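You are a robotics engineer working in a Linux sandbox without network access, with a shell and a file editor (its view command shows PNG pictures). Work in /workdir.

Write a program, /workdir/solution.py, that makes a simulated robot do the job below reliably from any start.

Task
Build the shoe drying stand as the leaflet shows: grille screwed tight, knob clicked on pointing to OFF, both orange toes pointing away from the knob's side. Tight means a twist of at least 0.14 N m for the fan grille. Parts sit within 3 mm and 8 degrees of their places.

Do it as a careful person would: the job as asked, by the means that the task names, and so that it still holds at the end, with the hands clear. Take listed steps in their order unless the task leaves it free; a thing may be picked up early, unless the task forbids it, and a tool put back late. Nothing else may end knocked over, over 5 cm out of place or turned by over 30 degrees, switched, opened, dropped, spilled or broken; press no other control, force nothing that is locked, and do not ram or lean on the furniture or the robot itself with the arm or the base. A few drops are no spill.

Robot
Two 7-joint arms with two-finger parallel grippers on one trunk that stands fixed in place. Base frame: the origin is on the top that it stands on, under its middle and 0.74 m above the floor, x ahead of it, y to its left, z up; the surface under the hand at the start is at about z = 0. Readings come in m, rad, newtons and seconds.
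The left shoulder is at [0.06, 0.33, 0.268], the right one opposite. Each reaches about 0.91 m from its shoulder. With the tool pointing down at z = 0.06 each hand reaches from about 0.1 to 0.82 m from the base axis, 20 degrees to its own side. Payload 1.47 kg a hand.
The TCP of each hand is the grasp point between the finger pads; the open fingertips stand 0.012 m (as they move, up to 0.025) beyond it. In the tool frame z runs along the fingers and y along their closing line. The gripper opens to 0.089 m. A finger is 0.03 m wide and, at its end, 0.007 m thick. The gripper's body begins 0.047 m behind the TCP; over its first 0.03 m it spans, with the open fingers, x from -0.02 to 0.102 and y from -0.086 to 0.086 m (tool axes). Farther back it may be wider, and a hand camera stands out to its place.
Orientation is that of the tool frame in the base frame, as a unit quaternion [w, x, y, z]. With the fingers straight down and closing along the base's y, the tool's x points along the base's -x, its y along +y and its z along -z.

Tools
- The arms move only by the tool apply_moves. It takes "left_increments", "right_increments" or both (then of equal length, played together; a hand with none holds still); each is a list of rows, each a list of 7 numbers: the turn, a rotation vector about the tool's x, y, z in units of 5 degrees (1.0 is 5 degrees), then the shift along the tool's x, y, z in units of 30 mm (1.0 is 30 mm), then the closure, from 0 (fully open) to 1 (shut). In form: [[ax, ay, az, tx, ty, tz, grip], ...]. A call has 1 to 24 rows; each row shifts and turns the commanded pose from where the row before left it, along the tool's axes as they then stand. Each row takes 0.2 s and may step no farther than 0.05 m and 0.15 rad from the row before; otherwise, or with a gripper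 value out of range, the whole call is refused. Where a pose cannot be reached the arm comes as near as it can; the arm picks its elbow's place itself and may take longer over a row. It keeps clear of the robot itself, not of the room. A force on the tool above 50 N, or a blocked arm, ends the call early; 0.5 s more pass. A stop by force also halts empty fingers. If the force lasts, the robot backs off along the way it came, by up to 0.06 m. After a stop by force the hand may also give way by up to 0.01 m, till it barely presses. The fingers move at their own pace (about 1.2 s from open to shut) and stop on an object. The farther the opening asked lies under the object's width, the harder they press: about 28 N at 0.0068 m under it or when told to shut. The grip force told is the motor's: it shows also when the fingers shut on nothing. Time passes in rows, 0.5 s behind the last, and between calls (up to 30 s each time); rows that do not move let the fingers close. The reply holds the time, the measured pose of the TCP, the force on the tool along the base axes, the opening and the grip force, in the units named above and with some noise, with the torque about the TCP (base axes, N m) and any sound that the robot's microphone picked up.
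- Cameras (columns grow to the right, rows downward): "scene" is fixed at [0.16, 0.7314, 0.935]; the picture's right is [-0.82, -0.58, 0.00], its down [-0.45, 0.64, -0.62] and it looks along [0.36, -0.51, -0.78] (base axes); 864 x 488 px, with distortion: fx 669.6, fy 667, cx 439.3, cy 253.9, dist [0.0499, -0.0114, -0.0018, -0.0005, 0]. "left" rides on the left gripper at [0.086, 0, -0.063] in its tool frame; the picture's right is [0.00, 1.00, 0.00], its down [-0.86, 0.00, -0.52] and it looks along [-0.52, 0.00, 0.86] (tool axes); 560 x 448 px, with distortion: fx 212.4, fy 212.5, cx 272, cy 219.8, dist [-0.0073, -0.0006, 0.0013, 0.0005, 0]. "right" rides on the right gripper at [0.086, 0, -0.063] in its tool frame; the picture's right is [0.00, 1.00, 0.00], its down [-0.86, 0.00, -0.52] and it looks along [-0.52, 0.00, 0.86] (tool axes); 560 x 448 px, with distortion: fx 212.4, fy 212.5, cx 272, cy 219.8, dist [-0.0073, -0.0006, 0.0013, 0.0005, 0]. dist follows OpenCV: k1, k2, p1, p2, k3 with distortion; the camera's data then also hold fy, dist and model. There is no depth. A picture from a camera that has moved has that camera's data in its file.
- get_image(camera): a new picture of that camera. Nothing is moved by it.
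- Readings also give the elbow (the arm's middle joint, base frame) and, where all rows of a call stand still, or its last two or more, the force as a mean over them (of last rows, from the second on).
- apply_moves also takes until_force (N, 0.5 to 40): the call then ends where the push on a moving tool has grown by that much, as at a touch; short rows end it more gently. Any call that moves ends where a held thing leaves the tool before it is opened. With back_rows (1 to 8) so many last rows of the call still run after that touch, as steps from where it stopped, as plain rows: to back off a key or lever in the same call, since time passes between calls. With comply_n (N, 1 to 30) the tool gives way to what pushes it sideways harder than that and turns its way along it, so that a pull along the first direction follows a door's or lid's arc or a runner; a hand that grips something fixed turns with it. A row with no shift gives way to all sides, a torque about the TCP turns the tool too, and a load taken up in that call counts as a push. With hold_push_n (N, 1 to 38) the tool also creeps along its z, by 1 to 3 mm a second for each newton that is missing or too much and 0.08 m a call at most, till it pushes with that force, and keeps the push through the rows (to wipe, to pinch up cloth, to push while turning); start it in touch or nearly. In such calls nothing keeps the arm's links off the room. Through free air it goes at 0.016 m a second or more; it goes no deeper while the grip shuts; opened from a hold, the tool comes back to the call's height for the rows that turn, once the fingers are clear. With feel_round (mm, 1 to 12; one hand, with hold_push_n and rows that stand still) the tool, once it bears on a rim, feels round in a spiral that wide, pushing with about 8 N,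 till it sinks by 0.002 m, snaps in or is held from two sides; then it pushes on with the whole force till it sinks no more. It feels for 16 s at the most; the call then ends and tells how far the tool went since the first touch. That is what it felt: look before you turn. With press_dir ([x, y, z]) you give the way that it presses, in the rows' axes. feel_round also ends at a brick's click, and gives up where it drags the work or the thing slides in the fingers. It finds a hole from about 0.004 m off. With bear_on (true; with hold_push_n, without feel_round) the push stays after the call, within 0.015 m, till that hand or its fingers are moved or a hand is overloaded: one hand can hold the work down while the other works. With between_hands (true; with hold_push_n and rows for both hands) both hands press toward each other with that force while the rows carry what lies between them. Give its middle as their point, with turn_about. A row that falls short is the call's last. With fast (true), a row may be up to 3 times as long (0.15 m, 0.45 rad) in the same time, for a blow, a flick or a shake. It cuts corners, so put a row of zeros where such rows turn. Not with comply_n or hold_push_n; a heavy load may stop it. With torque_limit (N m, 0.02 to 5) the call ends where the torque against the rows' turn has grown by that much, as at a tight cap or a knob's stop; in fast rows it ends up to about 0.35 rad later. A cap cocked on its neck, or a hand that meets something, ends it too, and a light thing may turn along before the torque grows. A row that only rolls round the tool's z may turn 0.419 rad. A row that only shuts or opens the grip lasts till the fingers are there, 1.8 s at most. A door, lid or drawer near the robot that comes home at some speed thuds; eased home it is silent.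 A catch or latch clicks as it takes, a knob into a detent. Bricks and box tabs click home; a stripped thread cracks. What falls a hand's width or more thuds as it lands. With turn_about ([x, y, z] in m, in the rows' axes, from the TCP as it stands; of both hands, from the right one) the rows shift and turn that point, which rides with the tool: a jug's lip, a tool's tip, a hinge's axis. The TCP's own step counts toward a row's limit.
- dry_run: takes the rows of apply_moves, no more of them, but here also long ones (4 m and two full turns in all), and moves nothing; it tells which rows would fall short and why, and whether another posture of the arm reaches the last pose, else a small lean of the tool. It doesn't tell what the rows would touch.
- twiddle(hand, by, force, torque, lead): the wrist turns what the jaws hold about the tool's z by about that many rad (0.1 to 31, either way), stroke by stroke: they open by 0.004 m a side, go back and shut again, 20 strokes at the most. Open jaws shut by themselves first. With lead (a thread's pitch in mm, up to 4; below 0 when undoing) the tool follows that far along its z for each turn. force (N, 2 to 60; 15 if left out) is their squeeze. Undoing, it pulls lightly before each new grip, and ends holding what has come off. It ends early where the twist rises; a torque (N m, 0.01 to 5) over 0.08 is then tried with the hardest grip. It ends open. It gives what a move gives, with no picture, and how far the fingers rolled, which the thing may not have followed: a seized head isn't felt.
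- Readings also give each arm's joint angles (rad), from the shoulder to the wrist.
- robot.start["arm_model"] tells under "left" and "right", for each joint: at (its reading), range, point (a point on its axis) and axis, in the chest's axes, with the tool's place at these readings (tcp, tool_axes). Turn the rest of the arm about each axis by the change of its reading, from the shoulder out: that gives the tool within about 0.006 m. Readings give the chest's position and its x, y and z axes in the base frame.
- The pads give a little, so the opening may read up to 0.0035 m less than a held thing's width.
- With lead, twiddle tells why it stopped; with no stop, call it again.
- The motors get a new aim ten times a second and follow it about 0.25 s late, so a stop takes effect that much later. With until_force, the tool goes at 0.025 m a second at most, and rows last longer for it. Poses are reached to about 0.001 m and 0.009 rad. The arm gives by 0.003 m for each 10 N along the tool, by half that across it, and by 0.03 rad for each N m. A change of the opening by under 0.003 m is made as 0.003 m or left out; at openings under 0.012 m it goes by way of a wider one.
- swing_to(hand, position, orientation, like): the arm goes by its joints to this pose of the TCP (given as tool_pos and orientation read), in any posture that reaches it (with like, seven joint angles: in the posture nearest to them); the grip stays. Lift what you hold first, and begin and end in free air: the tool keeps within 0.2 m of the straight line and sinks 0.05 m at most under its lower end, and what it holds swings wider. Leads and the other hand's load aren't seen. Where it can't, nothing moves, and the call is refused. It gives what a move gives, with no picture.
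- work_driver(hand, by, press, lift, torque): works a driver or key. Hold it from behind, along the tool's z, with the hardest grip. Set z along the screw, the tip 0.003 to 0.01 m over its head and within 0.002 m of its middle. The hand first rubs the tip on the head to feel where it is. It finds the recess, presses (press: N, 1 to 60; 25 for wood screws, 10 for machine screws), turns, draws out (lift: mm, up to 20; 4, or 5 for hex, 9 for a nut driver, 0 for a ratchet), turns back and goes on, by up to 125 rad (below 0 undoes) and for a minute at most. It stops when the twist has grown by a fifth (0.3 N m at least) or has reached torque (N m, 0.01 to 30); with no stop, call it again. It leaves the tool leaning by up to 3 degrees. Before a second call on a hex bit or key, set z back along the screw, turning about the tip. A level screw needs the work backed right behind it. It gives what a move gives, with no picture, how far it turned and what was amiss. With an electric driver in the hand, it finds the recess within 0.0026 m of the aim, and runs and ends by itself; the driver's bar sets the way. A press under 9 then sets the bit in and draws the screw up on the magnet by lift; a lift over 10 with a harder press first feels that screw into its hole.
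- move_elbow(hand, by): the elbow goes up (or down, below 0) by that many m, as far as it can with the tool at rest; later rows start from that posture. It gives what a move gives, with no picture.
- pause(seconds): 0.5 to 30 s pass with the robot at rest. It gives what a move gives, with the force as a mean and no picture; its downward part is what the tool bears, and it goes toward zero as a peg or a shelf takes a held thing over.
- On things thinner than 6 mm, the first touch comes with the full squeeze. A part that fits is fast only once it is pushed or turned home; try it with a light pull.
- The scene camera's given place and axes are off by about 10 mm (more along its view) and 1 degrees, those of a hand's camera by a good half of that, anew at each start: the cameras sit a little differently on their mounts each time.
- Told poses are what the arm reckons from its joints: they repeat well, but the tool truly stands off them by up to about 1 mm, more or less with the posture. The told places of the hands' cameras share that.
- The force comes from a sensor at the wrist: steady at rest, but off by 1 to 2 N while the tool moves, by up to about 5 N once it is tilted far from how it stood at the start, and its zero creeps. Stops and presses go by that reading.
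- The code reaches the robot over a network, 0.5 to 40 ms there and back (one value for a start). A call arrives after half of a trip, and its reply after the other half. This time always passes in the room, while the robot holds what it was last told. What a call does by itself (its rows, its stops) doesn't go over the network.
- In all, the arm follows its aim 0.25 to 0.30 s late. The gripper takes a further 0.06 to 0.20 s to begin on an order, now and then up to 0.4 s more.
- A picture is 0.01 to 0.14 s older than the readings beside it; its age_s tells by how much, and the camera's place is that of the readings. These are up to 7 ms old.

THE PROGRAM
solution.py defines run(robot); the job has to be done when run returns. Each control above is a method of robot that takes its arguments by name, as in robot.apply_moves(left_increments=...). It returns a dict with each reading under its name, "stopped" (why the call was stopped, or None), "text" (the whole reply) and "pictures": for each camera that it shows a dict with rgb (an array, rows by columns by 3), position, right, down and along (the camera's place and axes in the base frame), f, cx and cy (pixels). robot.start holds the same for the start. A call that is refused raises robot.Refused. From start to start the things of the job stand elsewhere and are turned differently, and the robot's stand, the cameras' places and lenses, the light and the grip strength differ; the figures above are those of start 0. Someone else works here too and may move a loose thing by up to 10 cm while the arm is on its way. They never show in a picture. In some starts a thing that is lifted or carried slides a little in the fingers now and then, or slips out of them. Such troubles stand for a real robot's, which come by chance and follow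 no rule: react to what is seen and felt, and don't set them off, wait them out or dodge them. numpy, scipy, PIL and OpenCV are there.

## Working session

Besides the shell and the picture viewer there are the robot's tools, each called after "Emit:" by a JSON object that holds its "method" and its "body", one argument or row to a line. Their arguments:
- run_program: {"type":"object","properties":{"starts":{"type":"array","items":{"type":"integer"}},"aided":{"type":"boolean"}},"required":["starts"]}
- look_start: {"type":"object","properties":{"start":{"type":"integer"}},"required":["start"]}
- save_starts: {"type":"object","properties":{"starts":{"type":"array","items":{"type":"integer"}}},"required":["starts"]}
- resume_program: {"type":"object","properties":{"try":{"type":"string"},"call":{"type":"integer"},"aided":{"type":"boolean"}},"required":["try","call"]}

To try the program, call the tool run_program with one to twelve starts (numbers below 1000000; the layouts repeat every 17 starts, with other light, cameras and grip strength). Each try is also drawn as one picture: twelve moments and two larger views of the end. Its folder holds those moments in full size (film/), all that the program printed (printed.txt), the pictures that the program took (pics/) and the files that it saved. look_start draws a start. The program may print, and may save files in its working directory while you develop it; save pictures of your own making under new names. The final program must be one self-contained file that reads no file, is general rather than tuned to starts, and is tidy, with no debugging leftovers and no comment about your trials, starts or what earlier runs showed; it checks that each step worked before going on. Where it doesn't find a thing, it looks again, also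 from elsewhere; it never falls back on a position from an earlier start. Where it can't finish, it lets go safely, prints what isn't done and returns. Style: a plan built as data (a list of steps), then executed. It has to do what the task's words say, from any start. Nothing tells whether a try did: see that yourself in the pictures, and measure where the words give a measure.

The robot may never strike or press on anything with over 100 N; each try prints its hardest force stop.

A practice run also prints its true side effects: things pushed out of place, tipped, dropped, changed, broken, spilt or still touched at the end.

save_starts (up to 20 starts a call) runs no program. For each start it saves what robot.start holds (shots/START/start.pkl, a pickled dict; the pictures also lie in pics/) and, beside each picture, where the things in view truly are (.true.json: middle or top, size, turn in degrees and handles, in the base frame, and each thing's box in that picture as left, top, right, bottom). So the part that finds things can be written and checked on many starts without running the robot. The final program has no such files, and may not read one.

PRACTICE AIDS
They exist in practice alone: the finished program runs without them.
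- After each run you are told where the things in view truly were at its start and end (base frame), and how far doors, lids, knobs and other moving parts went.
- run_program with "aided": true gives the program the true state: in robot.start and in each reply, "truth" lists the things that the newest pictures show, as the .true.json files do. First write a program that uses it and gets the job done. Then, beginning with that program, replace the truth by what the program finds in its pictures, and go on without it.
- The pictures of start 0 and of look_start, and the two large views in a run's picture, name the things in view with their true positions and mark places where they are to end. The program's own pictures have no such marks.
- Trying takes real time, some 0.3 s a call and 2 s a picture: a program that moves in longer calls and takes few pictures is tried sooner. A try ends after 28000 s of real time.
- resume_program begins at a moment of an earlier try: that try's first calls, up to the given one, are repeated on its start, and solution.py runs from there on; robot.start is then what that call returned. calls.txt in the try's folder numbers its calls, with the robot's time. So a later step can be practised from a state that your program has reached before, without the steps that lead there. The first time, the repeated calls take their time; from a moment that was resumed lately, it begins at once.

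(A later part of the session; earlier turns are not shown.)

```bash
cd /workdir && cat src/d_sight.py src/e_room.py
```

```text
# ---------------------------------------------------------------- fitting shapes to pictures

ON_TOP = np.array([0.02, 0.02, 0, 0, 0, 0.5])      # how far a pose may be off: shifts (m) and turns (rad)
CAMERA_DOUBT = np.array([0.008] * 3 + [0.012] * 3)


@dataclass(eq=False)
class Camera:
    """What is learnt about a hand's camera: the error of its told place, and how the table looks to it."""
    correction: np.ndarray = field(default_factory=lambda: np.eye(4))
    table_colour: np.ndarray = None


class View:
    """One picture of a hand's camera, freed of the lens's distortion."""

    def __init__(self, picture, arm, camera):
        axes = np.array([picture["right"], picture["down"], picture["along"]]).T
        self.told = frame(Rotation.from_matrix(axes).as_matrix(), picture["position"])
        self.camera = camera
        self.gripper = Thing(Kind("hand", hand_shape(round(arm.opening / MM)), "black"), arm.pose)
        self.focal = picture["f"]
        self.lens = np.array([[self.focal, 0, picture["cx"]], [0, picture.get("fy", self.focal), picture["cy"]],
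                              [0, 0, 1]])
        self.size = picture["rgb"].shape[1::-1]
        maps = cv2.initUndistortRectifyMap(self.lens, np.array(picture.get("dist", np.zeros(5))), None, self.lens,
                                           self.size, cv2.CV_32FC1)
        smooth = cv2.GaussianBlur(np.asarray(picture["rgb"], np.float32), (0, 0), 0.6)
        self.rgb = cv2.remap(smooth, *maps, cv2.INTER_CUBIC, borderMode=cv2.BORDER_REPLICATE).clip(0, 255)
        red, green, blue = cv2.split(self.rgb)
        self.channels = cv2.merge([(red + green + blue) / 3, red - green, (red + green) / 2 - blue])
        self.slopes = {}

    @property
    def pose(self):
        return self.told @ self.camera.correction

    def colours(self):
        """For each named colour, a picture of where it is seen; all are judged against the table's."""
        relative = (self.rgb + 4) / (self.camera.table_colour + 4)
        red, green, blue = cv2.split(np.log(relative))
        light, redness, blueness = relative.mean(2), red - green, blue - (red + green) / 2
        rough = cv2.morphologyEx(light, cv2.MORPH_GRADIENT, np.ones((5, 5))) > 0.12
        neutral = (abs(redness) < 0.2) & (blueness > -0.25) & (blueness < 0.5)
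        bare = neutral & (light > 0.6) & (blueness < 0.16) & ~rough
        table = (abs(redness) < 0.15) & (light > 0.6) & (blueness > -0.35) & (blueness < 0.14)
        masks = {"table": table, "black": light < 0.33, "white": neutral & (light > 0.55) & ~bare,
                 "grey": neutral & (light > 0.25) & (light < 0.85) & (blueness > 0.04) & ~bare,
                 "pale": neutral & (light > 0.15) & ~bare, "light": neutral & (light > 0.65),
                 "orange": redness > 0.35, "blue": (blueness > 0.55) & (redness < -0.25),
                 "green": (redness < -0.2) & (blueness < -0.1)}
        return {name: mask.astype(np.uint8) for name, mask in masks.items()}

    def lens_from(self, pose):
        """The matrix from points in a frame to pixels times depth."""
        return self.lens @ (inverse(self.pose) @ pose)[:3]

    def project(self, points):
        """The pixels of points, and whether they lie within the picture."""
        local = apply(self.lens_from(np.eye(4)), points)
        pixels = local[..., :2] / np.maximum(local[..., 2:], 0.005)
        return pixels, (local[..., 2] > 0.03) & ((pixels > 6) & (pixels < np.array(self.size) - 7)).all(-1)

    def uncovered(self, things):
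        """A picture of where neither these things nor the gripper are seen."""
        mask = np.ones(self.size[::-1], np.uint8)
        for thing in [self.gripper, *things]:
            for solid in thing.kind.shape.solids:
                points = apply(self.lens_from(thing.pose), solid)
                front, behind = points[points[:, 2] > 0.01], points[points[:, 2] <= 0.01, None]
                cut = front + (behind - front) * (front[:, 2:] - 0.01) / (front[:, 2:] - behind[..., 2:])
                points = np.vstack([front, *cut])
                if len(points):
                    cv2.fillConvexPoly(mask, cv2.convexHull((points[:, :2] / points[:, 2:]).round().astype(np.int32)), 0)
        return cv2.erode(mask, np.ones((3, 3)))

    def unhidden(self, points, blockers):
        eye = self.pose[:3, 3]
        rays = points - eye
        directions, result = unit(rays), np.ones(len(points), bool)
        for thing in [self.gripper, *blockers]:
            shape, to_middle = thing.kind.shape, thing.middle - eye
            if (to_middle @ to_middle - np.maximum(directions @ to_middle, 0) ** 2 < shape.radius ** 2).any():
                result &= shape.hits(apply(inverse(thing.pose), eye), rays @ thing.pose[:3, :3], 0.0015).min(0) > 1
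        return result

    def sees(self, points, blockers):
        points = np.atleast_2d(points)
        return self.project(points)[1] & self.unhidden(points, blockers)

    def pixel_size(self, point):
        return np.linalg.norm(point - self.pose[:3, 3]) / self.focal

    def contour(self, thing, blockers, spacing=2.0):
        """Points on the thing's outline and marks that should show, their outward normals in the picture,
        and whether they belong to a mark."""
        shape = thing.kind.shape
        eye = apply(inverse(thing.pose), self.pose[:3, 3])
        starts, ends = shape.points[shape.ends.T]
        toward = unit(starts - eye)
        facing, other_facing = dot(shape.face, toward), dot(shape.other_face, toward)
        edges = np.flatnonzero(np.where(shape.owner < 0, facing < -0.3, facing * other_facing < 0))
        lengths = np.linalg.norm(toward[edges] - unit(ends[edges] - eye), axis=1) * self.focal
        way = np.r_[0, np.cumsum(lengths)]
        steps = np.arange(spacing / 2, way[-1], spacing)
        index = np.searchsorted(way, steps) - 1
        edges, share = edges[index], (steps - way[index]) / lengths[index]
        along, outward, owner = (ends - starts)[edges], shape.outward[edges], shape.owner[edges]
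        local, marked = starts[edges] + along * share[:, None], owner < 0

        entries = shape.hits(eye, local + outward * 0.0006 * ~marked[:, None] - eye)
        entries[owner[~marked], np.flatnonzero(~marked)] = np.inf
        depth = (1 - entries.min(0, initial=np.inf)) * np.linalg.norm(local - eye, axis=1)
        points = apply(thing.pose, local)
        (pixels, onward, outer), inside = self.project(
            apply(thing.pose, np.stack([local, local + unit(along) * 1e-4, local + outward * 1e-4])))
        normals = unit(onward - pixels)[:, ::-1] * [1, -1]
        normals *= np.sign(dot(normals, outer - pixels))[:, None]
        shown = inside[0] & np.where(marked, depth < 0.006, np.isinf(depth))
        shown[shown] = self.unhidden(points[shown], [other for other in blockers if other is not thing])
        return points[shown], normals[shown], marked[shown]

    def edges_near(self, points, normals, marked, reach):
        """How far along its normal the best edge lies from each point (pixels), and how strong it is."""
        pixels = self.project(points)[0]
        offsets = np.arange(-reach - 1, reach + 1.01, 0.25)
        lines = pixels[:, None] + normals[:, None] * offsets[:, None]
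        tangents = normals[:, None, ::-1] * [-1, 1]
        profiles = sum(cv2.remap(self.channels, (lines + side * tangents).astype(np.float32), None, cv2.INTER_CUBIC,
                                 borderMode=cv2.BORDER_REPLICATE) for side in (-1, 0, 1)) / 3
        slopes, offsets = (profiles[:, 6:] - profiles[:, :-6]) / 1.5, offsets[4:-4]
        slopes = np.where(marked[:, None], np.maximum(slopes[..., 0], 0), np.linalg.norm(slopes, axis=2))
        before, here, after = slopes[:, :-2], slopes[:, 1:-1], slopes[:, 2:]
        peaks = here * ((here > before) & (here >= after))
        best = np.arange(len(points)), (peaks * np.exp(-0.5 * (offsets / (0.6 * reach)) ** 2)).argmax(1)
        fine = 0.125 * (before - after)[best] / np.minimum((before - 2 * here + after)[best], -1e-6)
        return offsets[best[1]] + np.clip(fine, -0.25, 0.25), peaks[best]

    def agreement(self, points, normals, marked, blur):
        """From 0 to 1, how well the picture's slopes at the points agree with edges that have these normals."""
        if blur not in self.slopes:
            smooth = cv2.GaussianBlur(self.channels, (0, 0), 0.7 * blur) if blur > 1 else self.channels
            self.slopes[blur] = [cv2.Scharr(smooth, -1, *order, scale=blur / 32) for order in ((1, 0), (0, 1))]
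        pixels = self.project(points)[0].astype(np.float32)
        right, down = (cv2.remap(slope, pixels, None, cv2.INTER_LINEAR) for slope in self.slopes[blur])
        across = right * normals[:, :1] + down * normals[:, 1:]
        share = dot(across, across) / (dot(right, right) + dot(down, down) + 9)
        return share ** 2 * (~marked | (across[..., 0] > 0))

    def evidence(self, thing, blockers, reach):
        """Offsets of the picture's edges from the thing's, their weights, and the change of each
        offset with a shift of its point."""
        points, normals, marked = self.contour(thing, blockers, max(2.0, reach / 2))
        if len(points) < 6:
            return np.zeros(0), np.zeros(0), np.zeros((0, 3)), np.zeros((0, 3))
        offsets, strengths = self.edges_near(points, normals, marked, reach)
        local = apply(inverse(self.pose), points)
        rates = np.c_[normals, -dot(normals, local[:, :2]) / local[:, 2]] * self.focal / local[:, 2:]
        return offsets, np.clip((strengths - 1.5) / 8, 0, 1), points, rates @ self.pose[:3, :3].T


def leverage(points, rates, pivot):
    return np.c_[rates @ pivot[:3, :3], np.cross(points - pivot[:3, 3], rates) @ pivot[:3, :3]]


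def fit(things, views, blockers, reaches, doubt=ON_TOP, pivot=None, calibrate=False):
    """Move the things till their edges lie on those in the pictures, looking ever less far for these.
    With `calibrate`, the cameras' places are corrected too."""
    cameras = list(dict.fromkeys(view.camera for view in views))
    doubts = np.concatenate([doubt] * len(things) + [CAMERA_DOUBT * calibrate] * len(cameras))
    free, moved = np.flatnonzero(doubts), np.zeros(len(doubts))
    for reach in reaches:
        matrix, pull, step = np.zeros((len(doubts), len(doubts))), np.zeros(len(doubts)), np.zeros(len(doubts))
        pivots = [shift(*thing.pose[:3, 3]) if pivot is None else pivot for thing in things]
        for (number, thing), view in itertools.product(enumerate(things), views):
            offsets, weights, points, rates = view.evidence(thing, blockers, reach)
            weights = weights / (1 + (4 * offsets / reach) ** 2)
            columns = np.r_[6 * number + np.arange(6), 6 * (len(things) + cameras.index(view.camera)) + np.arange(6)]
            slopes = np.c_[leverage(points, rates, pivots[number]), -leverage(points, rates, view.pose)]
            matrix[np.ix_(columns, columns)] += slopes.T @ (slopes * weights[:, None])
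            pull[columns] += slopes.T @ (offsets * weights)
        stiffness = 4 / doubts[free] ** 2
        step[free] = np.linalg.solve(matrix[np.ix_(free, free)] + np.diag(stiffness),
                                     pull[free] - stiffness * moved[free])
        moved += step
        changes = [from_step(change) for change in step.reshape(-1, 6)]
        for thing, about, change in zip(things, pivots, changes):
            thing.pose = about @ change @ inverse(about) @ thing.pose
        for camera, change in zip(cameras, changes[len(things):]):
            camera.correction = camera.correction @ change


def support(thing, views, blockers):
    """The share of the thing's edges that the pictures bear out, and on how many points that rests."""
    total = count = 0
    for view in views:
        points, normals, marked = view.contour(thing, blockers)
        if len(points):
            slack = max(1.0, 0.0006 / view.pixel_size(thing.middle))
            offsets = view.edges_near(points, normals, marked, 2.5 * slack)[0]
            total += view.agreement(points[None], normals, marked, 1)[0] @ np.exp(-(offsets / slack / 1.4) ** 2)
            count += len(points)
    return total / (count + 3), count


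# ---------------------------------------------------------------- searching

def probes(kind, rest):
    """Points that should show a certain colour when the thing lies so: (point, colour, weight)."""
    shape = kind.shape
    result = [(apply(rest, np.array(point) * MM), colour, 0.5 / len(kind.spots)) for point, colour in kind.spots]
    if kind.colour is None:
        return result
    cloud = shape.cloud[np.random.default_rng(0).choice(len(shape.cloud), 60)]
    inner = apply(rest, cloud + unit(shape.middle - cloud) * (0.003 + shape.radius / 25))
    result += [(point, kind.colour, 1 / len(inner)) for point in inner]
    hull = ConvexHull(apply(rest, shape.points)[:, :2])
    middle = apply(rest, shape.middle) * [1, 1, 0]
    for ray in circle(1, 0, steps=24):
        rates = np.maximum(hull.equations[:, :2] @ ray[:2], 1e-6)
        reach = ((0.015 - hull.equations @ [*middle[:2], 1]) / rates).min()
        result.append((middle + ray * reach, "table", 0.5 / 24))
    return result


class Volume:
    """What several pictures say about the colour of each point above an area of the table."""

    def __init__(self, views, known, area, cell):
        self.views, self.cell, self.corner = views, cell, np.array(area[0], float)
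        self.counts = tuple(int(n) for n in np.ceil((np.array(area[1]) - self.corner) / cell))
        self.masks = [view.uncovered(known) for view in views]
        self.layers = {}

    def layer(self, height, colour):
        key = round(height / self.cell), colour
        if key not in self.layers:
            cells = np.array([[0, self.cell, self.corner[0]], [self.cell, 0, self.corner[1]],
                              [0, 0, key[0] * self.cell], [0, 0, 1]])
            rows, columns = np.ogrid[:self.counts[0], :self.counts[1]]
            votes, weights = 0.1, 0.4
            for view, mask in zip(self.views, self.masks):
                mapping = view.lens_from(np.eye(4)) @ cells
                depth = (mapping[2, 0] * columns + mapping[2, 1] * rows + mapping[2, 2]).astype(np.float32)
                seen = cv2.warpPerspective(mask * (1 + view.colours[colour]), mapping, self.counts[::-1],
                                           flags=cv2.WARP_INVERSE_MAP | cv2.INTER_NEAREST)
                weight = (seen > 0) * (depth > 0.03) * np.minimum(0.2 / (depth * depth + 1e-4), 2)
                votes, weights = votes + weight * (seen > 1), weights + weight
            self.layers[key] = votes / weights
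        return self.layers[key]

    def likely_poses(self, kind, rest, count):
        """The poses in which the colours fit best, with a score up to 1."""
        points = probes(kind, rest)
        yaws = np.arange(0, period_of(kind, rest) or 1, np.clip(np.degrees(1.5 * self.cell / kind.shape.radius), 5, 15))
        scores = np.zeros((len(yaws), *self.counts), np.float32)
        margin = int(2 * kind.shape.radius / self.cell) + 8
        for point, colour, weight in points:
            layer = np.pad(self.layer(point[2], colour) * weight, margin)
            for score, yaw in zip(scores, yaws):
                i, j = (apply(turn("z", yaw), point)[:2] / self.cell).round().astype(int) + margin
                score += layer[i:i + self.counts[0], j:j + self.counts[1]]
        best = scores.max(0) / sum(weight for *_, weight in points)
        peaks = np.argwhere(best == ndimage.maximum_filter(best, 7))
        peaks = sorted(map(tuple, peaks), key=lambda peak: -best[peak])[:count]
        return [(best[i, j], shift(*(self.corner + np.array([i, j]) * self.cell))
                 @ turn("z", yaws[scores[:, i, j].argmax()]) @ rest) for i, j in peaks]


def best_views(thing, views, blockers, count):
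    """The views that show the thing largest and least hidden."""
    points = apply(thing.pose, thing.kind.shape.cloud[:: len(thing.kind.shape.cloud) // 12])
    others = [other for other in blockers if other is not thing]
    merit = {view: view.sees(points, others).mean() ** 2 / view.pixel_size(thing.middle) for view in views}
    return sorted((view for view in views if merit[view] > 0), key=merit.get, reverse=True)[:count]


def turned(thing, degrees):
    """The thing turned about the upright through its middle."""
    return Thing(thing.kind, shift(*thing.middle) @ turn("z", degrees) @ shift(*-thing.middle) @ thing.pose)


def period_of(kind, pose):
    return kind.period if abs(pose[2, 2]) > 0.98 else 360


def settle(rough, views, known):
    """From a rough pose, try all turns and small shifts, and fit the best few; give the winner and its support."""
    views = best_views(rough, views, known, 5)
    if not views:
        return rough, 0.0
    step = max(0.002, rough.kind.shape.radius / 28)
    span = round(min(rough.kind.shape.radius / 2, 0.03) / step)
    offsets = block(range(-span, span + 1), range(-span, span + 1), [0]) * step
    offsets = offsets[np.linalg.norm(offsets, axis=1) < (span + 0.5) * step]
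    blurs = [max(1, round(step / view.pixel_size(rough.middle))) for view in views]
    near = [other for other in known if other.kind.shape.radius > 0.1]
    trials = [turned(rough, angle) for angle in range(0, period_of(rough.kind, rough.pose) or 1, 10)]
    scores = []
    for trial in trials:
        contours = [view.contour(trial, near, 2.5 * blur) for view, blur in zip(views, blurs)]
        total = sum(view.agreement(points + offsets[:, None], normals, marked, blur).sum(1)
                    for view, blur, (points, normals, marked) in zip(views, blurs, contours) if len(points))
        trial.pose = shift(*offsets[np.argmax(total)]) @ trial.pose
        scores.append(np.max(total) / (sum(len(points) for points, *_ in contours) + 3))
    peaks = np.flatnonzero(scores == ndimage.maximum_filter1d(scores, 5, mode="wrap"))
    trials = [trials[i] for i in sorted(peaks, key=lambda i: -scores[i])[:3]]
    reaches = np.geomspace(3 * max(blurs), 2.5, 2 + max(blurs))
    for trial in trials:
        fit([trial], views, known, reaches)
    supports = [support(trial, views, known)[0] for trial in trials]
    return trials[np.argmax(supports)], max(supports)


def overlap(one, other):
    """Whether a good part of one thing would lie within the other."""
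    inner = (one.kind.shape.cloud[::5] + one.kind.shape.middle) / 2
    return (other.kind.shape.distance(apply(inverse(other.pose) @ one.pose, inner)) < 0).mean() > 0.15


def search(kind, count, rests, views, known, area):
    """Up to so many things of a kind, other than the known ones."""
    volume = Volume(views, known, area, 0.008 if kind.shape.radius > 0.1 else 0.004)
    seeds = sorted((seed for rest in rests for seed in volume.likely_poses(kind, rest, count + 3)),
                   key=lambda seed: -seed[0])
    found = {}
    for colour_score, pose in seeds:
        if colour_score < 0.55 or sum(score > 0.6 for score in found.values()) >= count:
            break
        thing, score = settle(Thing(kind, pose), views, known)
        rivals = [other for other in found if overlap(thing, other) or overlap(other, thing)]
        if score > max([0.36] + [found[other] for other in rivals]) and not any(overlap(thing, k) for k in known):
            found = {other: found[other] for other in found if other not in rivals} | {thing: score}
    return sorted(found, key=found.get, reverse=True)[:count]


# ---------------------------------------------------------------- what stands where

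CELL, CORNER, CELLS = 0.0025, np.array([-0.3, -1.0]), np.array([600, 800])
MARGINS = np.array([0.003, 0.006, 0.010, 0.015, 0.022])
WORK_AREA = (0.05, -0.8), (1.1, 0.9)


def cell_of(points):
    cells = ((points[..., :2] - CORNER) / CELL).round().astype(int).clip(0, CELLS - 1)
    return cells[..., 0], cells[..., 1]


@functools.lru_cache(maxsize=200)
def heights_of(kind, pose):
    """The patch of the map that a thing covers, and its heights there, widened by each of the margins."""
    pose = np.reshape(pose, (4, 4))
    points = apply(pose, kind.shape.points)
    patch = tuple(map(slice, cell_of(points.min(0) - 0.03), cell_of(points.max(0) + 0.03)))
    i, j = np.mgrid[patch]
    eyes = np.c_[CORNER + np.c_[i.ravel(), j.ravel()] * CELL, np.ones(i.size)]
    depths = kind.shape.hits(apply(inverse(pose), eyes), -pose[2, :3]).min(0, initial=2)
    heights = (1 - depths).reshape(i.shape).astype(np.float32)
    distances = np.hypot(*np.ogrid[-10:11, -10:11]) * CELL
    return patch, np.dstack([cv2.dilate(heights, (distances < margin + CELL / 4).astype(np.uint8)) + float(margin)
                             for margin in MARGINS])


class Relief:
    """A map of the heights that a hand has to stay above."""

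    def __init__(self, things):
        self.heights = np.full((*CELLS, len(MARGINS)), 0.002, np.float32)
        for thing in things:
            patch, heights = heights_of(thing.kind, tuple(thing.pose.ravel()))
            np.maximum(self.heights[patch], heights, out=self.heights[patch])

    def margins_kept(self, arm, polar, cloud):
        """For each pose, how many of the margins the forearm and a cloud on the tool keep."""
        result = []
        for part in np.array_split(polar, len(polar) // 100 + 1):
            tools = arm.poses(part)
            points = np.hstack([cloud @ tools[:, :3, :3].swapaxes(1, 2) + tools[:, None, :3, 3], arm.forearm(part)])
            result.append((points[..., 2:] > self.heights[cell_of(points)]).all(1).sum(1))
        return np.concatenate(result)


class Scene:
    """The things on the table as they were last seen, and how far the work has come."""

    def __init__(self, arms):
        self.base, self.leaflet = Thing(BASE, shift(z=-1), lost=True), Thing(LEAFLET, shift(z=-1), lost=True)
        self.parts = [Thing(kind, shift(z=-1), lost=True) for kind, count in PARTS.items() for _ in range(count)]
        self.robot = [Thing(COLUMN, np.eye(4))] + [Thing(COLUMN, shift(*arm.shoulder[:2])) for arm in arms]
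        self.seated, self.fastened = {}, set()
        self.table = None

    @property
    def things(self):
        return [self.base, self.leaflet, *self.parts]

    @property
    def lost(self):
        return [thing for thing in self.things if thing.lost]

    @property
    def loose(self):
        return [part for part in self.parts if not part.lost and part not in self.seated.values()]

    def known(self, *but):
        return [thing for thing in self.things if not thing.lost and thing not in but]

    def obstacles(self, *but):
        fixed = [self.base, self.leaflet, Thing(WALL, self.leaflet.pose), *self.robot]
        return [thing for thing in fixed + [part for part in self.parts if not part.lost] if thing not in but]

    def move(self, thing, pose):
        """Note a new pose; what is seated goes along with the base."""
        change = pose @ inverse(thing.pose)
        for moved in [thing, *self.seated.values()] if thing is self.base else [thing]:
            moved.pose = change @ moved.pose
        thing.lost = False

    def map_table(self, views):
        """Note where there is table: between the things, and wherever its colour shows."""
        seen = Volume(views, self.known(), (CORNER, CORNER + CELLS * CELL), 4 * CELL).layer(0, "table")
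        self.table = (cv2.resize(seen.astype(np.float32), CELLS[::-1]) > 0.8).astype(np.uint8)
        feet = np.vstack([apply(thing.pose, thing.kind.shape.points) for thing in self.known(self.leaflet)])
        among = cv2.fillConvexPoly(np.zeros_like(self.table), cv2.convexHull(np.column_stack(cell_of(feet)[::-1])), 1)
        beyond = cv2.distanceTransform(1 - among, cv2.DIST_L2, 5) * CELL
        self.table = (ndimage.binary_fill_holes(self.table | (beyond < 0.02)) & (beyond < 0.25)).astype(np.uint8)
```

```bash
cd /workdir && cat src/f_plan.py
```

```text
# ---------------------------------------------------------------- planning moves

HOVER = 0.025           # the gap left before the last, guarded way down
CRUISE = 0.118          # nothing is carried across the table lower than this
CROWDING = np.array([np.inf, 3, 1.2, 0.5, 0.15, 0])     # the cost of keeping only so many margins
DOWN = np.array([0, 0, -1.0])


@dataclass(eq=False)
class Hold:
    """A way to take a thing."""
    arm: Arm
    thing: Thing
    width: float            # of the thing between the pads
    opening: float          # of the fingers on their way down
    tool: np.ndarray        # the tool's pose
    grip: np.ndarray        # the thing's pose in the tool's frame once the fingers have shut
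    cost: float

    @property
    def hover(self):
        lowest = apply(self.tool, self.arm.cloud(self.opening))[:, 2].min()
        return self.arm.within_reach(self.arm.polar(self.tool), self.thing.top - lowest + HOVER)

    @property
    def cloud(self):
        return np.vstack([self.arm.cloud(self.width), apply(self.grip, self.thing.kind.shape.cloud)])


@dataclass(eq=False)
class Move:
    """A thing is taken by a hold and brought to a goal, which may be a seat."""
    hold: Hold
    goal: np.ndarray
    cost: float
    seat: Seat = None

    @property
    def tool(self):
        return self.goal @ inverse(self.hold.grip)

    @property
    def hover(self):
        arm = self.hold.arm
        return arm.within_reach(arm.polar(self.tool), HOVER + (self.seat.entry * MM if self.seat else 0.01))


def spare_reach(arm, polar, rise):
    """How far within the arm's reach these poses stay while they rise by so much."""
    ranges = [arm.radius_range(polar + np.eye(6)[HEIGHT] * height) for height in (0, rise)]
    return np.min([[polar[..., RADIUS] - least, most - polar[..., RADIUS]] for least, most in ranges], axis=(0, 1))


def strain(arm, polar, rise):
    """How awkward these poses are for the arm; infinite for those that it can't take."""
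    spare, roll, lean = spare_reach(arm, polar, rise), abs(polar[:, ROLL]), np.hypot(polar[:, 3], polar[:, 4])
    azimuth = np.radians(arm.side * polar[:, AZIMUTH])
    from_other_arm = np.hypot(polar[:, RADIUS] * np.cos(azimuth),
                              polar[:, RADIUS] * np.sin(azimuth) + 2 * abs(arm.shoulder[1]))
    cost = (0.7 * np.exp(-abs(spare) / 0.02) + (roll / 165) ** 4 + (lean / 50) ** 2 + (polar[:, 3] / 50) ** 2
            + 8 * np.maximum(0.36 - from_other_arm, 0))
    return np.where((spare > 0) & (roll + lean / 3 < 160) & (abs(polar[:, AZIMUTH]) < 110), cost, np.inf)


def upright_at(arm, places):
    """Polar poses with the tool straight down at these places."""
    x, y, z = np.moveaxis(places - arm.shoulder * [1, 1, 0], -1, 0)
    return np.stack([np.hypot(x, y), np.degrees(np.arctan2(y, x)), z, 0 * z, 0 * z, 0 * z], -1)


def route(arm, start, goal, cloud, relief):
    """Legs that lead up, across and down to a polar pose, clear of everything; None if there are none."""
    ends = np.array([start, goal])
    at_ends = relief.margins_kept(arm, ends, cloud).clip(max=2)
    level = np.array([1, 0.007, 0, 0.002, 0.002, 0.002])       # metres of sideways travel for each polar unit
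    lowest = np.array([apply(pose, cloud)[:, 2].min() for pose in arm.poses(ends)])
    least = (ends[:, HEIGHT] + np.maximum(CRUISE - lowest, 0)).max()
    for height, inward in itertools.product(np.arange(least, max(least, 0.42) + 0.01, 0.03), (1, 0.8, 0.6)):
        up, over = arm.within_reach(ends, height - ends[:, HEIGHT])
        drawn_in = arm.within_reach([up, over] * np.where(np.arange(6) == RADIUS, inward, 1))
        legs = [arm.leg(a, b) for a, b in itertools.pairwise([start, up, *drawn_in, over, goal])
                if abs(a - b) @ level + abs(a - b)[HEIGHT] > 0.002] or [goal[None]]
        way = np.vstack(legs)
        needs = (at_ends + abs(way[:, None] - ends) @ level // 0.03).min(1).clip(max=4)
        if (relief.margins_kept(arm, way, cloud) >= needs).all():
            return legs
    return None


def closing_lines(thing, axes):
    """The level directions along which a pinch can be taken."""
    if axes != "round":
        lines = [thing.pose[:3, "xy".index(axis)] for axis in axes]
    elif abs(thing.pose[2, 2]) > 0.98:
        lines = circle(1, 0, steps=24)[:12]
    else:
        lines = [unit(np.cross(thing.pose[:3, 2], DOWN))]
    return [sign * unit(line * [1, 1, 0]) for line in lines if abs(line[2]) < 0.3 for sign in (1, -1)]


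def rightings(hold):
    """The poses to which a turn about the closing line brings the thing: upright, or else a quarter turn nearer."""
    pose, line = hold.tool @ hold.grip, unit(hold.tool[:3, 1] * [1, 1, 0])
    angle = np.degrees(np.arctan2(np.cross(DOWN, pose[:3, 2]) @ line, pose[2, 2]))
    for angle in [angle] if abs(angle) < 125 else [angle - 90, angle + 90]:
        rotation = frame(spin(line * np.radians(angle)) @ pose[:3, :3])
        points = apply(rotation, hold.thing.kind.shape.points)
        yield shift(*-(points.min(0) + points.max(0))[:2] / 2, -points[:, 2].min()) @ rotation


class Planner:
    """Chooses arms, holds and places."""

    def __init__(self, arms, scene):
        self.arms, self.scene = arms, scene
        self.shunned = {arm: [] for arm in arms}

    def shun(self, arm, tool):
        """Note a pose that did not work, so that others are preferred."""
        self.shunned[arm].append(arm.polar(tool))

    def rate(self, arm, tools, opening, relief, rise, raised=0.0):
        polar = arm.polar(np.reshape(tools, (-1, 4, 4)))
        cost = strain(arm, polar, rise)
        for failed in self.shunned[arm]:
            nearness = np.exp(-((polar - failed) / [0.05, 6, 0.03, 25, 25, 50]) ** 2)
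            cost += 0.5 * nearness[:, :3].prod(1) + 2 * nearness.prod(1)
        fine = np.isfinite(cost)
        if fine.any():
            cost[fine] += CROWDING[relief.margins_kept(arm, arm.within_reach(polar[fine], raised), arm.cloud(opening))]
        return cost

    def holds(self, thing, relief, plain):
        """The ways to take a thing, the best first. Plain ones come from straight above and serve for mounting."""
        own, result = Relief([thing]), []
        for rank, (axes, point, width) in enumerate(thing.kind.pinches[:1 if plain else None]):
            pad = shift(*apply(thing.pose, np.array(point) * MM))
            stances = [(0, 0)] if plain else list(itertools.product(np.arange(-60, 61, 10), (0, 0.004, 0.008)))
            options = list(itertools.product(closing_lines(thing, axes), stances))
            squares = np.array([shift(z=up) @ pad @ frame(np.c_[np.cross(line, DOWN), line, DOWN]) @ turn("y", lean)
                                @ shift(z=(10 - fingertip(width)) * MM) for line, (lean, up) in options])
            twists = [0] if plain or axes == "round" or not thing.upright else [0, 15, -15, 30, -30]
            for twist, arm in itertools.product(twists, self.arms) if options else []:
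                opening = min((width + 14 + 0.7 * abs(twist)) * MM, FULL_OPENING)
                tools = pad @ turn("z", twist) @ inverse(pad) @ squares
                costs = self.rate(arm, tools, opening, relief, 0.02) + rank + abs(twist) / 10
                fine = np.flatnonzero(np.isfinite(costs))
                for i in fine[own.margins_kept(arm, arm.polar(tools[fine]), arm.cloud(opening)) > 0] if len(fine) else []:
                    result.append(Hold(arm, thing, width * MM, opening, tools[i], inverse(squares[i]) @ thing.pose,
                                       costs[i] + 60 * options[i][1][1]))
        return sorted(result, key=lambda hold: hold.cost)

    def can_be_done(self, move, relief):
        """Whether there are ways to the thing and from there to its goal."""
        hold, arm = move.hold, move.hold.arm
        start = arm.polar(hold.tool)
        lifted = arm.within_reach(start, 0.02)
        return (relief.margins_kept(arm, arm.leg(start, hold.hover, 0.01), arm.cloud(hold.opening)).min() > 0
                and route(arm, lifted, move.hover, hold.cloud, relief) is not None)

    def mounting(self, part, seats, obstacles):
        """The best move that brings a part straight to one of these seats, or None."""
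        relief, moves = Relief(obstacles), []
        holds = self.holds(part, relief, plain=True) if part.upright else []
        for seat, arm in itertools.product(seats, self.arms):
            goals = [seat.pose(self.scene.base) @ turn("z", angle) for angle in range(0, 360, part.kind.period or 45)]
            trials = [Move(hold, goal, hold.cost, seat) for hold in holds if hold.arm is arm for goal in goals]
            if trials:
                costs = self.rate(arm, [trial.tool for trial in trials], trials[0].hold.width + 0.006, relief,
                                  seat.entry * MM + 0.01, raised=0.012)
                moves += [replace(trial, cost=trial.cost + cost) for trial, cost in zip(trials, costs) if cost < np.inf]
        moves.sort(key=lambda move: move.cost)
        return next((move for move in moves[:6] if self.can_be_done(move, relief)), None)

    def spots(self, part, obstacles):
        """Free places on the table and their costs: roomy ones that both arms reach are best."""
        free = self.scene.table & (Relief(obstacles).heights[..., 0] < 0.003)
        places = block(np.arange(0.15, 0.8, 0.025), np.arange(-0.6, 0.6, 0.025), [0])
        room = cv2.distanceTransform(free, cv2.DIST_L2, 5)[cell_of(places)] * CELL
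        costs = (25 * np.maximum(0.1 - room, 0) + 20 * np.maximum(0.12 - beside(self.scene.base.pose, places), 0)
                 + np.linalg.norm(places - part.middle, axis=1))
        for arm in self.arms:
            costs += 2 * np.minimum(strain(arm, upright_at(arm, places + [0, 0, 0.06]), 0.1), 0.7)
        return places[room > 0.05], costs[room > 0.05]

    def puttings(self, holds, obstacles, keep_clear=()):
        """Moves that set a thing down on a free place, upright if that can be done; the best first."""
        relief, moves = Relief(obstacles), []
        places, place_costs = self.spots(holds[0].thing, [*obstacles, *keep_clear])
        goals = np.array([shift(*place) @ turn("z", angle) for place in places for angle in range(0, 360, 30)])
        for hold in holds:
            for rest in rightings(hold):
                tools, costs = goals @ rest @ inverse(hold.grip), np.repeat(place_costs, 12)
                best = np.argsort(costs + strain(hold.arm, hold.arm.polar(tools), 0.04))[:24]
                costs = costs[best] + self.rate(hold.arm, tools[best], hold.opening, relief, 0.04) + hold.cost
                moves += [Move(hold, goals[i] @ rest, cost) for i, cost in zip(best, costs) if cost < np.inf]
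        return sorted(moves, key=lambda move: move.cost)

    def restaging(self, part, keep_clear=()):
        """The best move that sets a part down where it is easy to mount from, or None."""
        obstacles = self.scene.obstacles(part)
        relief = Relief(obstacles)
        holds = self.holds(part, relief, plain=False)
        for first in range(0, len(holds), 12):
            for move in self.puttings(holds[first:first + 12], obstacles, keep_clear)[:12]:
                if self.can_be_done(move, relief):
                    return move
        return None

    def seats_in_reach(self, offsets):
        """For each shift of the base, by how much the worst seat is within the reach of an arm."""
        spares = []
        for seat in SEATS:
            _, (*_, height), width = seat.kind.pinches[0]
            places = apply(seat.pose(self.scene.base), [0, 0, (height + fingertip(width) - 10) * MM]) + offsets
            spares.append(np.max([spare_reach(arm, upright_at(arm, places), seat.entry * MM + HOVER)
                                  for arm in self.arms], axis=0))
        return np.min(spares, axis=0)

    def lane(self):
        """The shift that brings all seats within reach past the fewest parts, and those parts."""
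        scene = self.scene
        offsets = block(np.arange(-0.36, 0.2, 0.01), np.arange(-0.3, 0.3, 0.01), [0])
        offsets = offsets[self.seats_in_reach(offsets) > 0.02]
        corners = apply(scene.base.pose, block((-0.17, 0.17), (-0.09, 0.09), [0]))
        foot = apply(scene.leaflet.pose, block(np.linspace(-0.21, 0.21, 15), (0, 0.07, 0.14), [0]))

        def passed_at(points):
            return np.min([beside(scene.base.pose, points - offsets[:, None] * share)
                           for share in np.linspace(0.2, 1, 9)], axis=0).min(1)

        in_lane = np.array([passed_at(apply(part.pose, part.kind.shape.points[::4])) < 0.02 for part in scene.loose])
        fine = scene.table[cell_of(corners + offsets[:, None])].all(1) & (passed_at(foot) > 0.02)
        costs = np.linalg.norm(offsets, axis=1) + 0.03 * in_lane.sum(0) - passed_at(foot).clip(max=0.08)
        if not fine.any():
            raise Trouble("there is no place for the base within reach")
        best = np.where(fine, costs, np.inf).argmin()
        return offsets[best], [part for part, flags in zip(scene.loose, in_lane) if flags[best]]

    def dragging(self, offset):
        """The best move that draws the base by so much, or None."""
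        base = self.scene.base
        relief, moves = Relief(self.scene.obstacles(base)), []
        for hold in self.holds(base, relief, plain=False)[:40]:
            tools = [shift(*offset * share) @ hold.tool for share in (0.3, 0.6, 1)]
            cost = hold.cost + self.rate(hold.arm, tools, hold.opening, relief, 0.04).max()
            moves += [Move(hold, shift(*offset) @ base.pose, cost)] if cost < np.inf else []
        return min(moves, key=lambda move: move.cost, default=None)


def beside(base_pose, points):
    """How far these points lie beside the base."""
    return np.linalg.norm(np.maximum(abs(apply(inverse(base_pose), points)[..., :2]) - (0.16, 0.08), 0), axis=-1)
```

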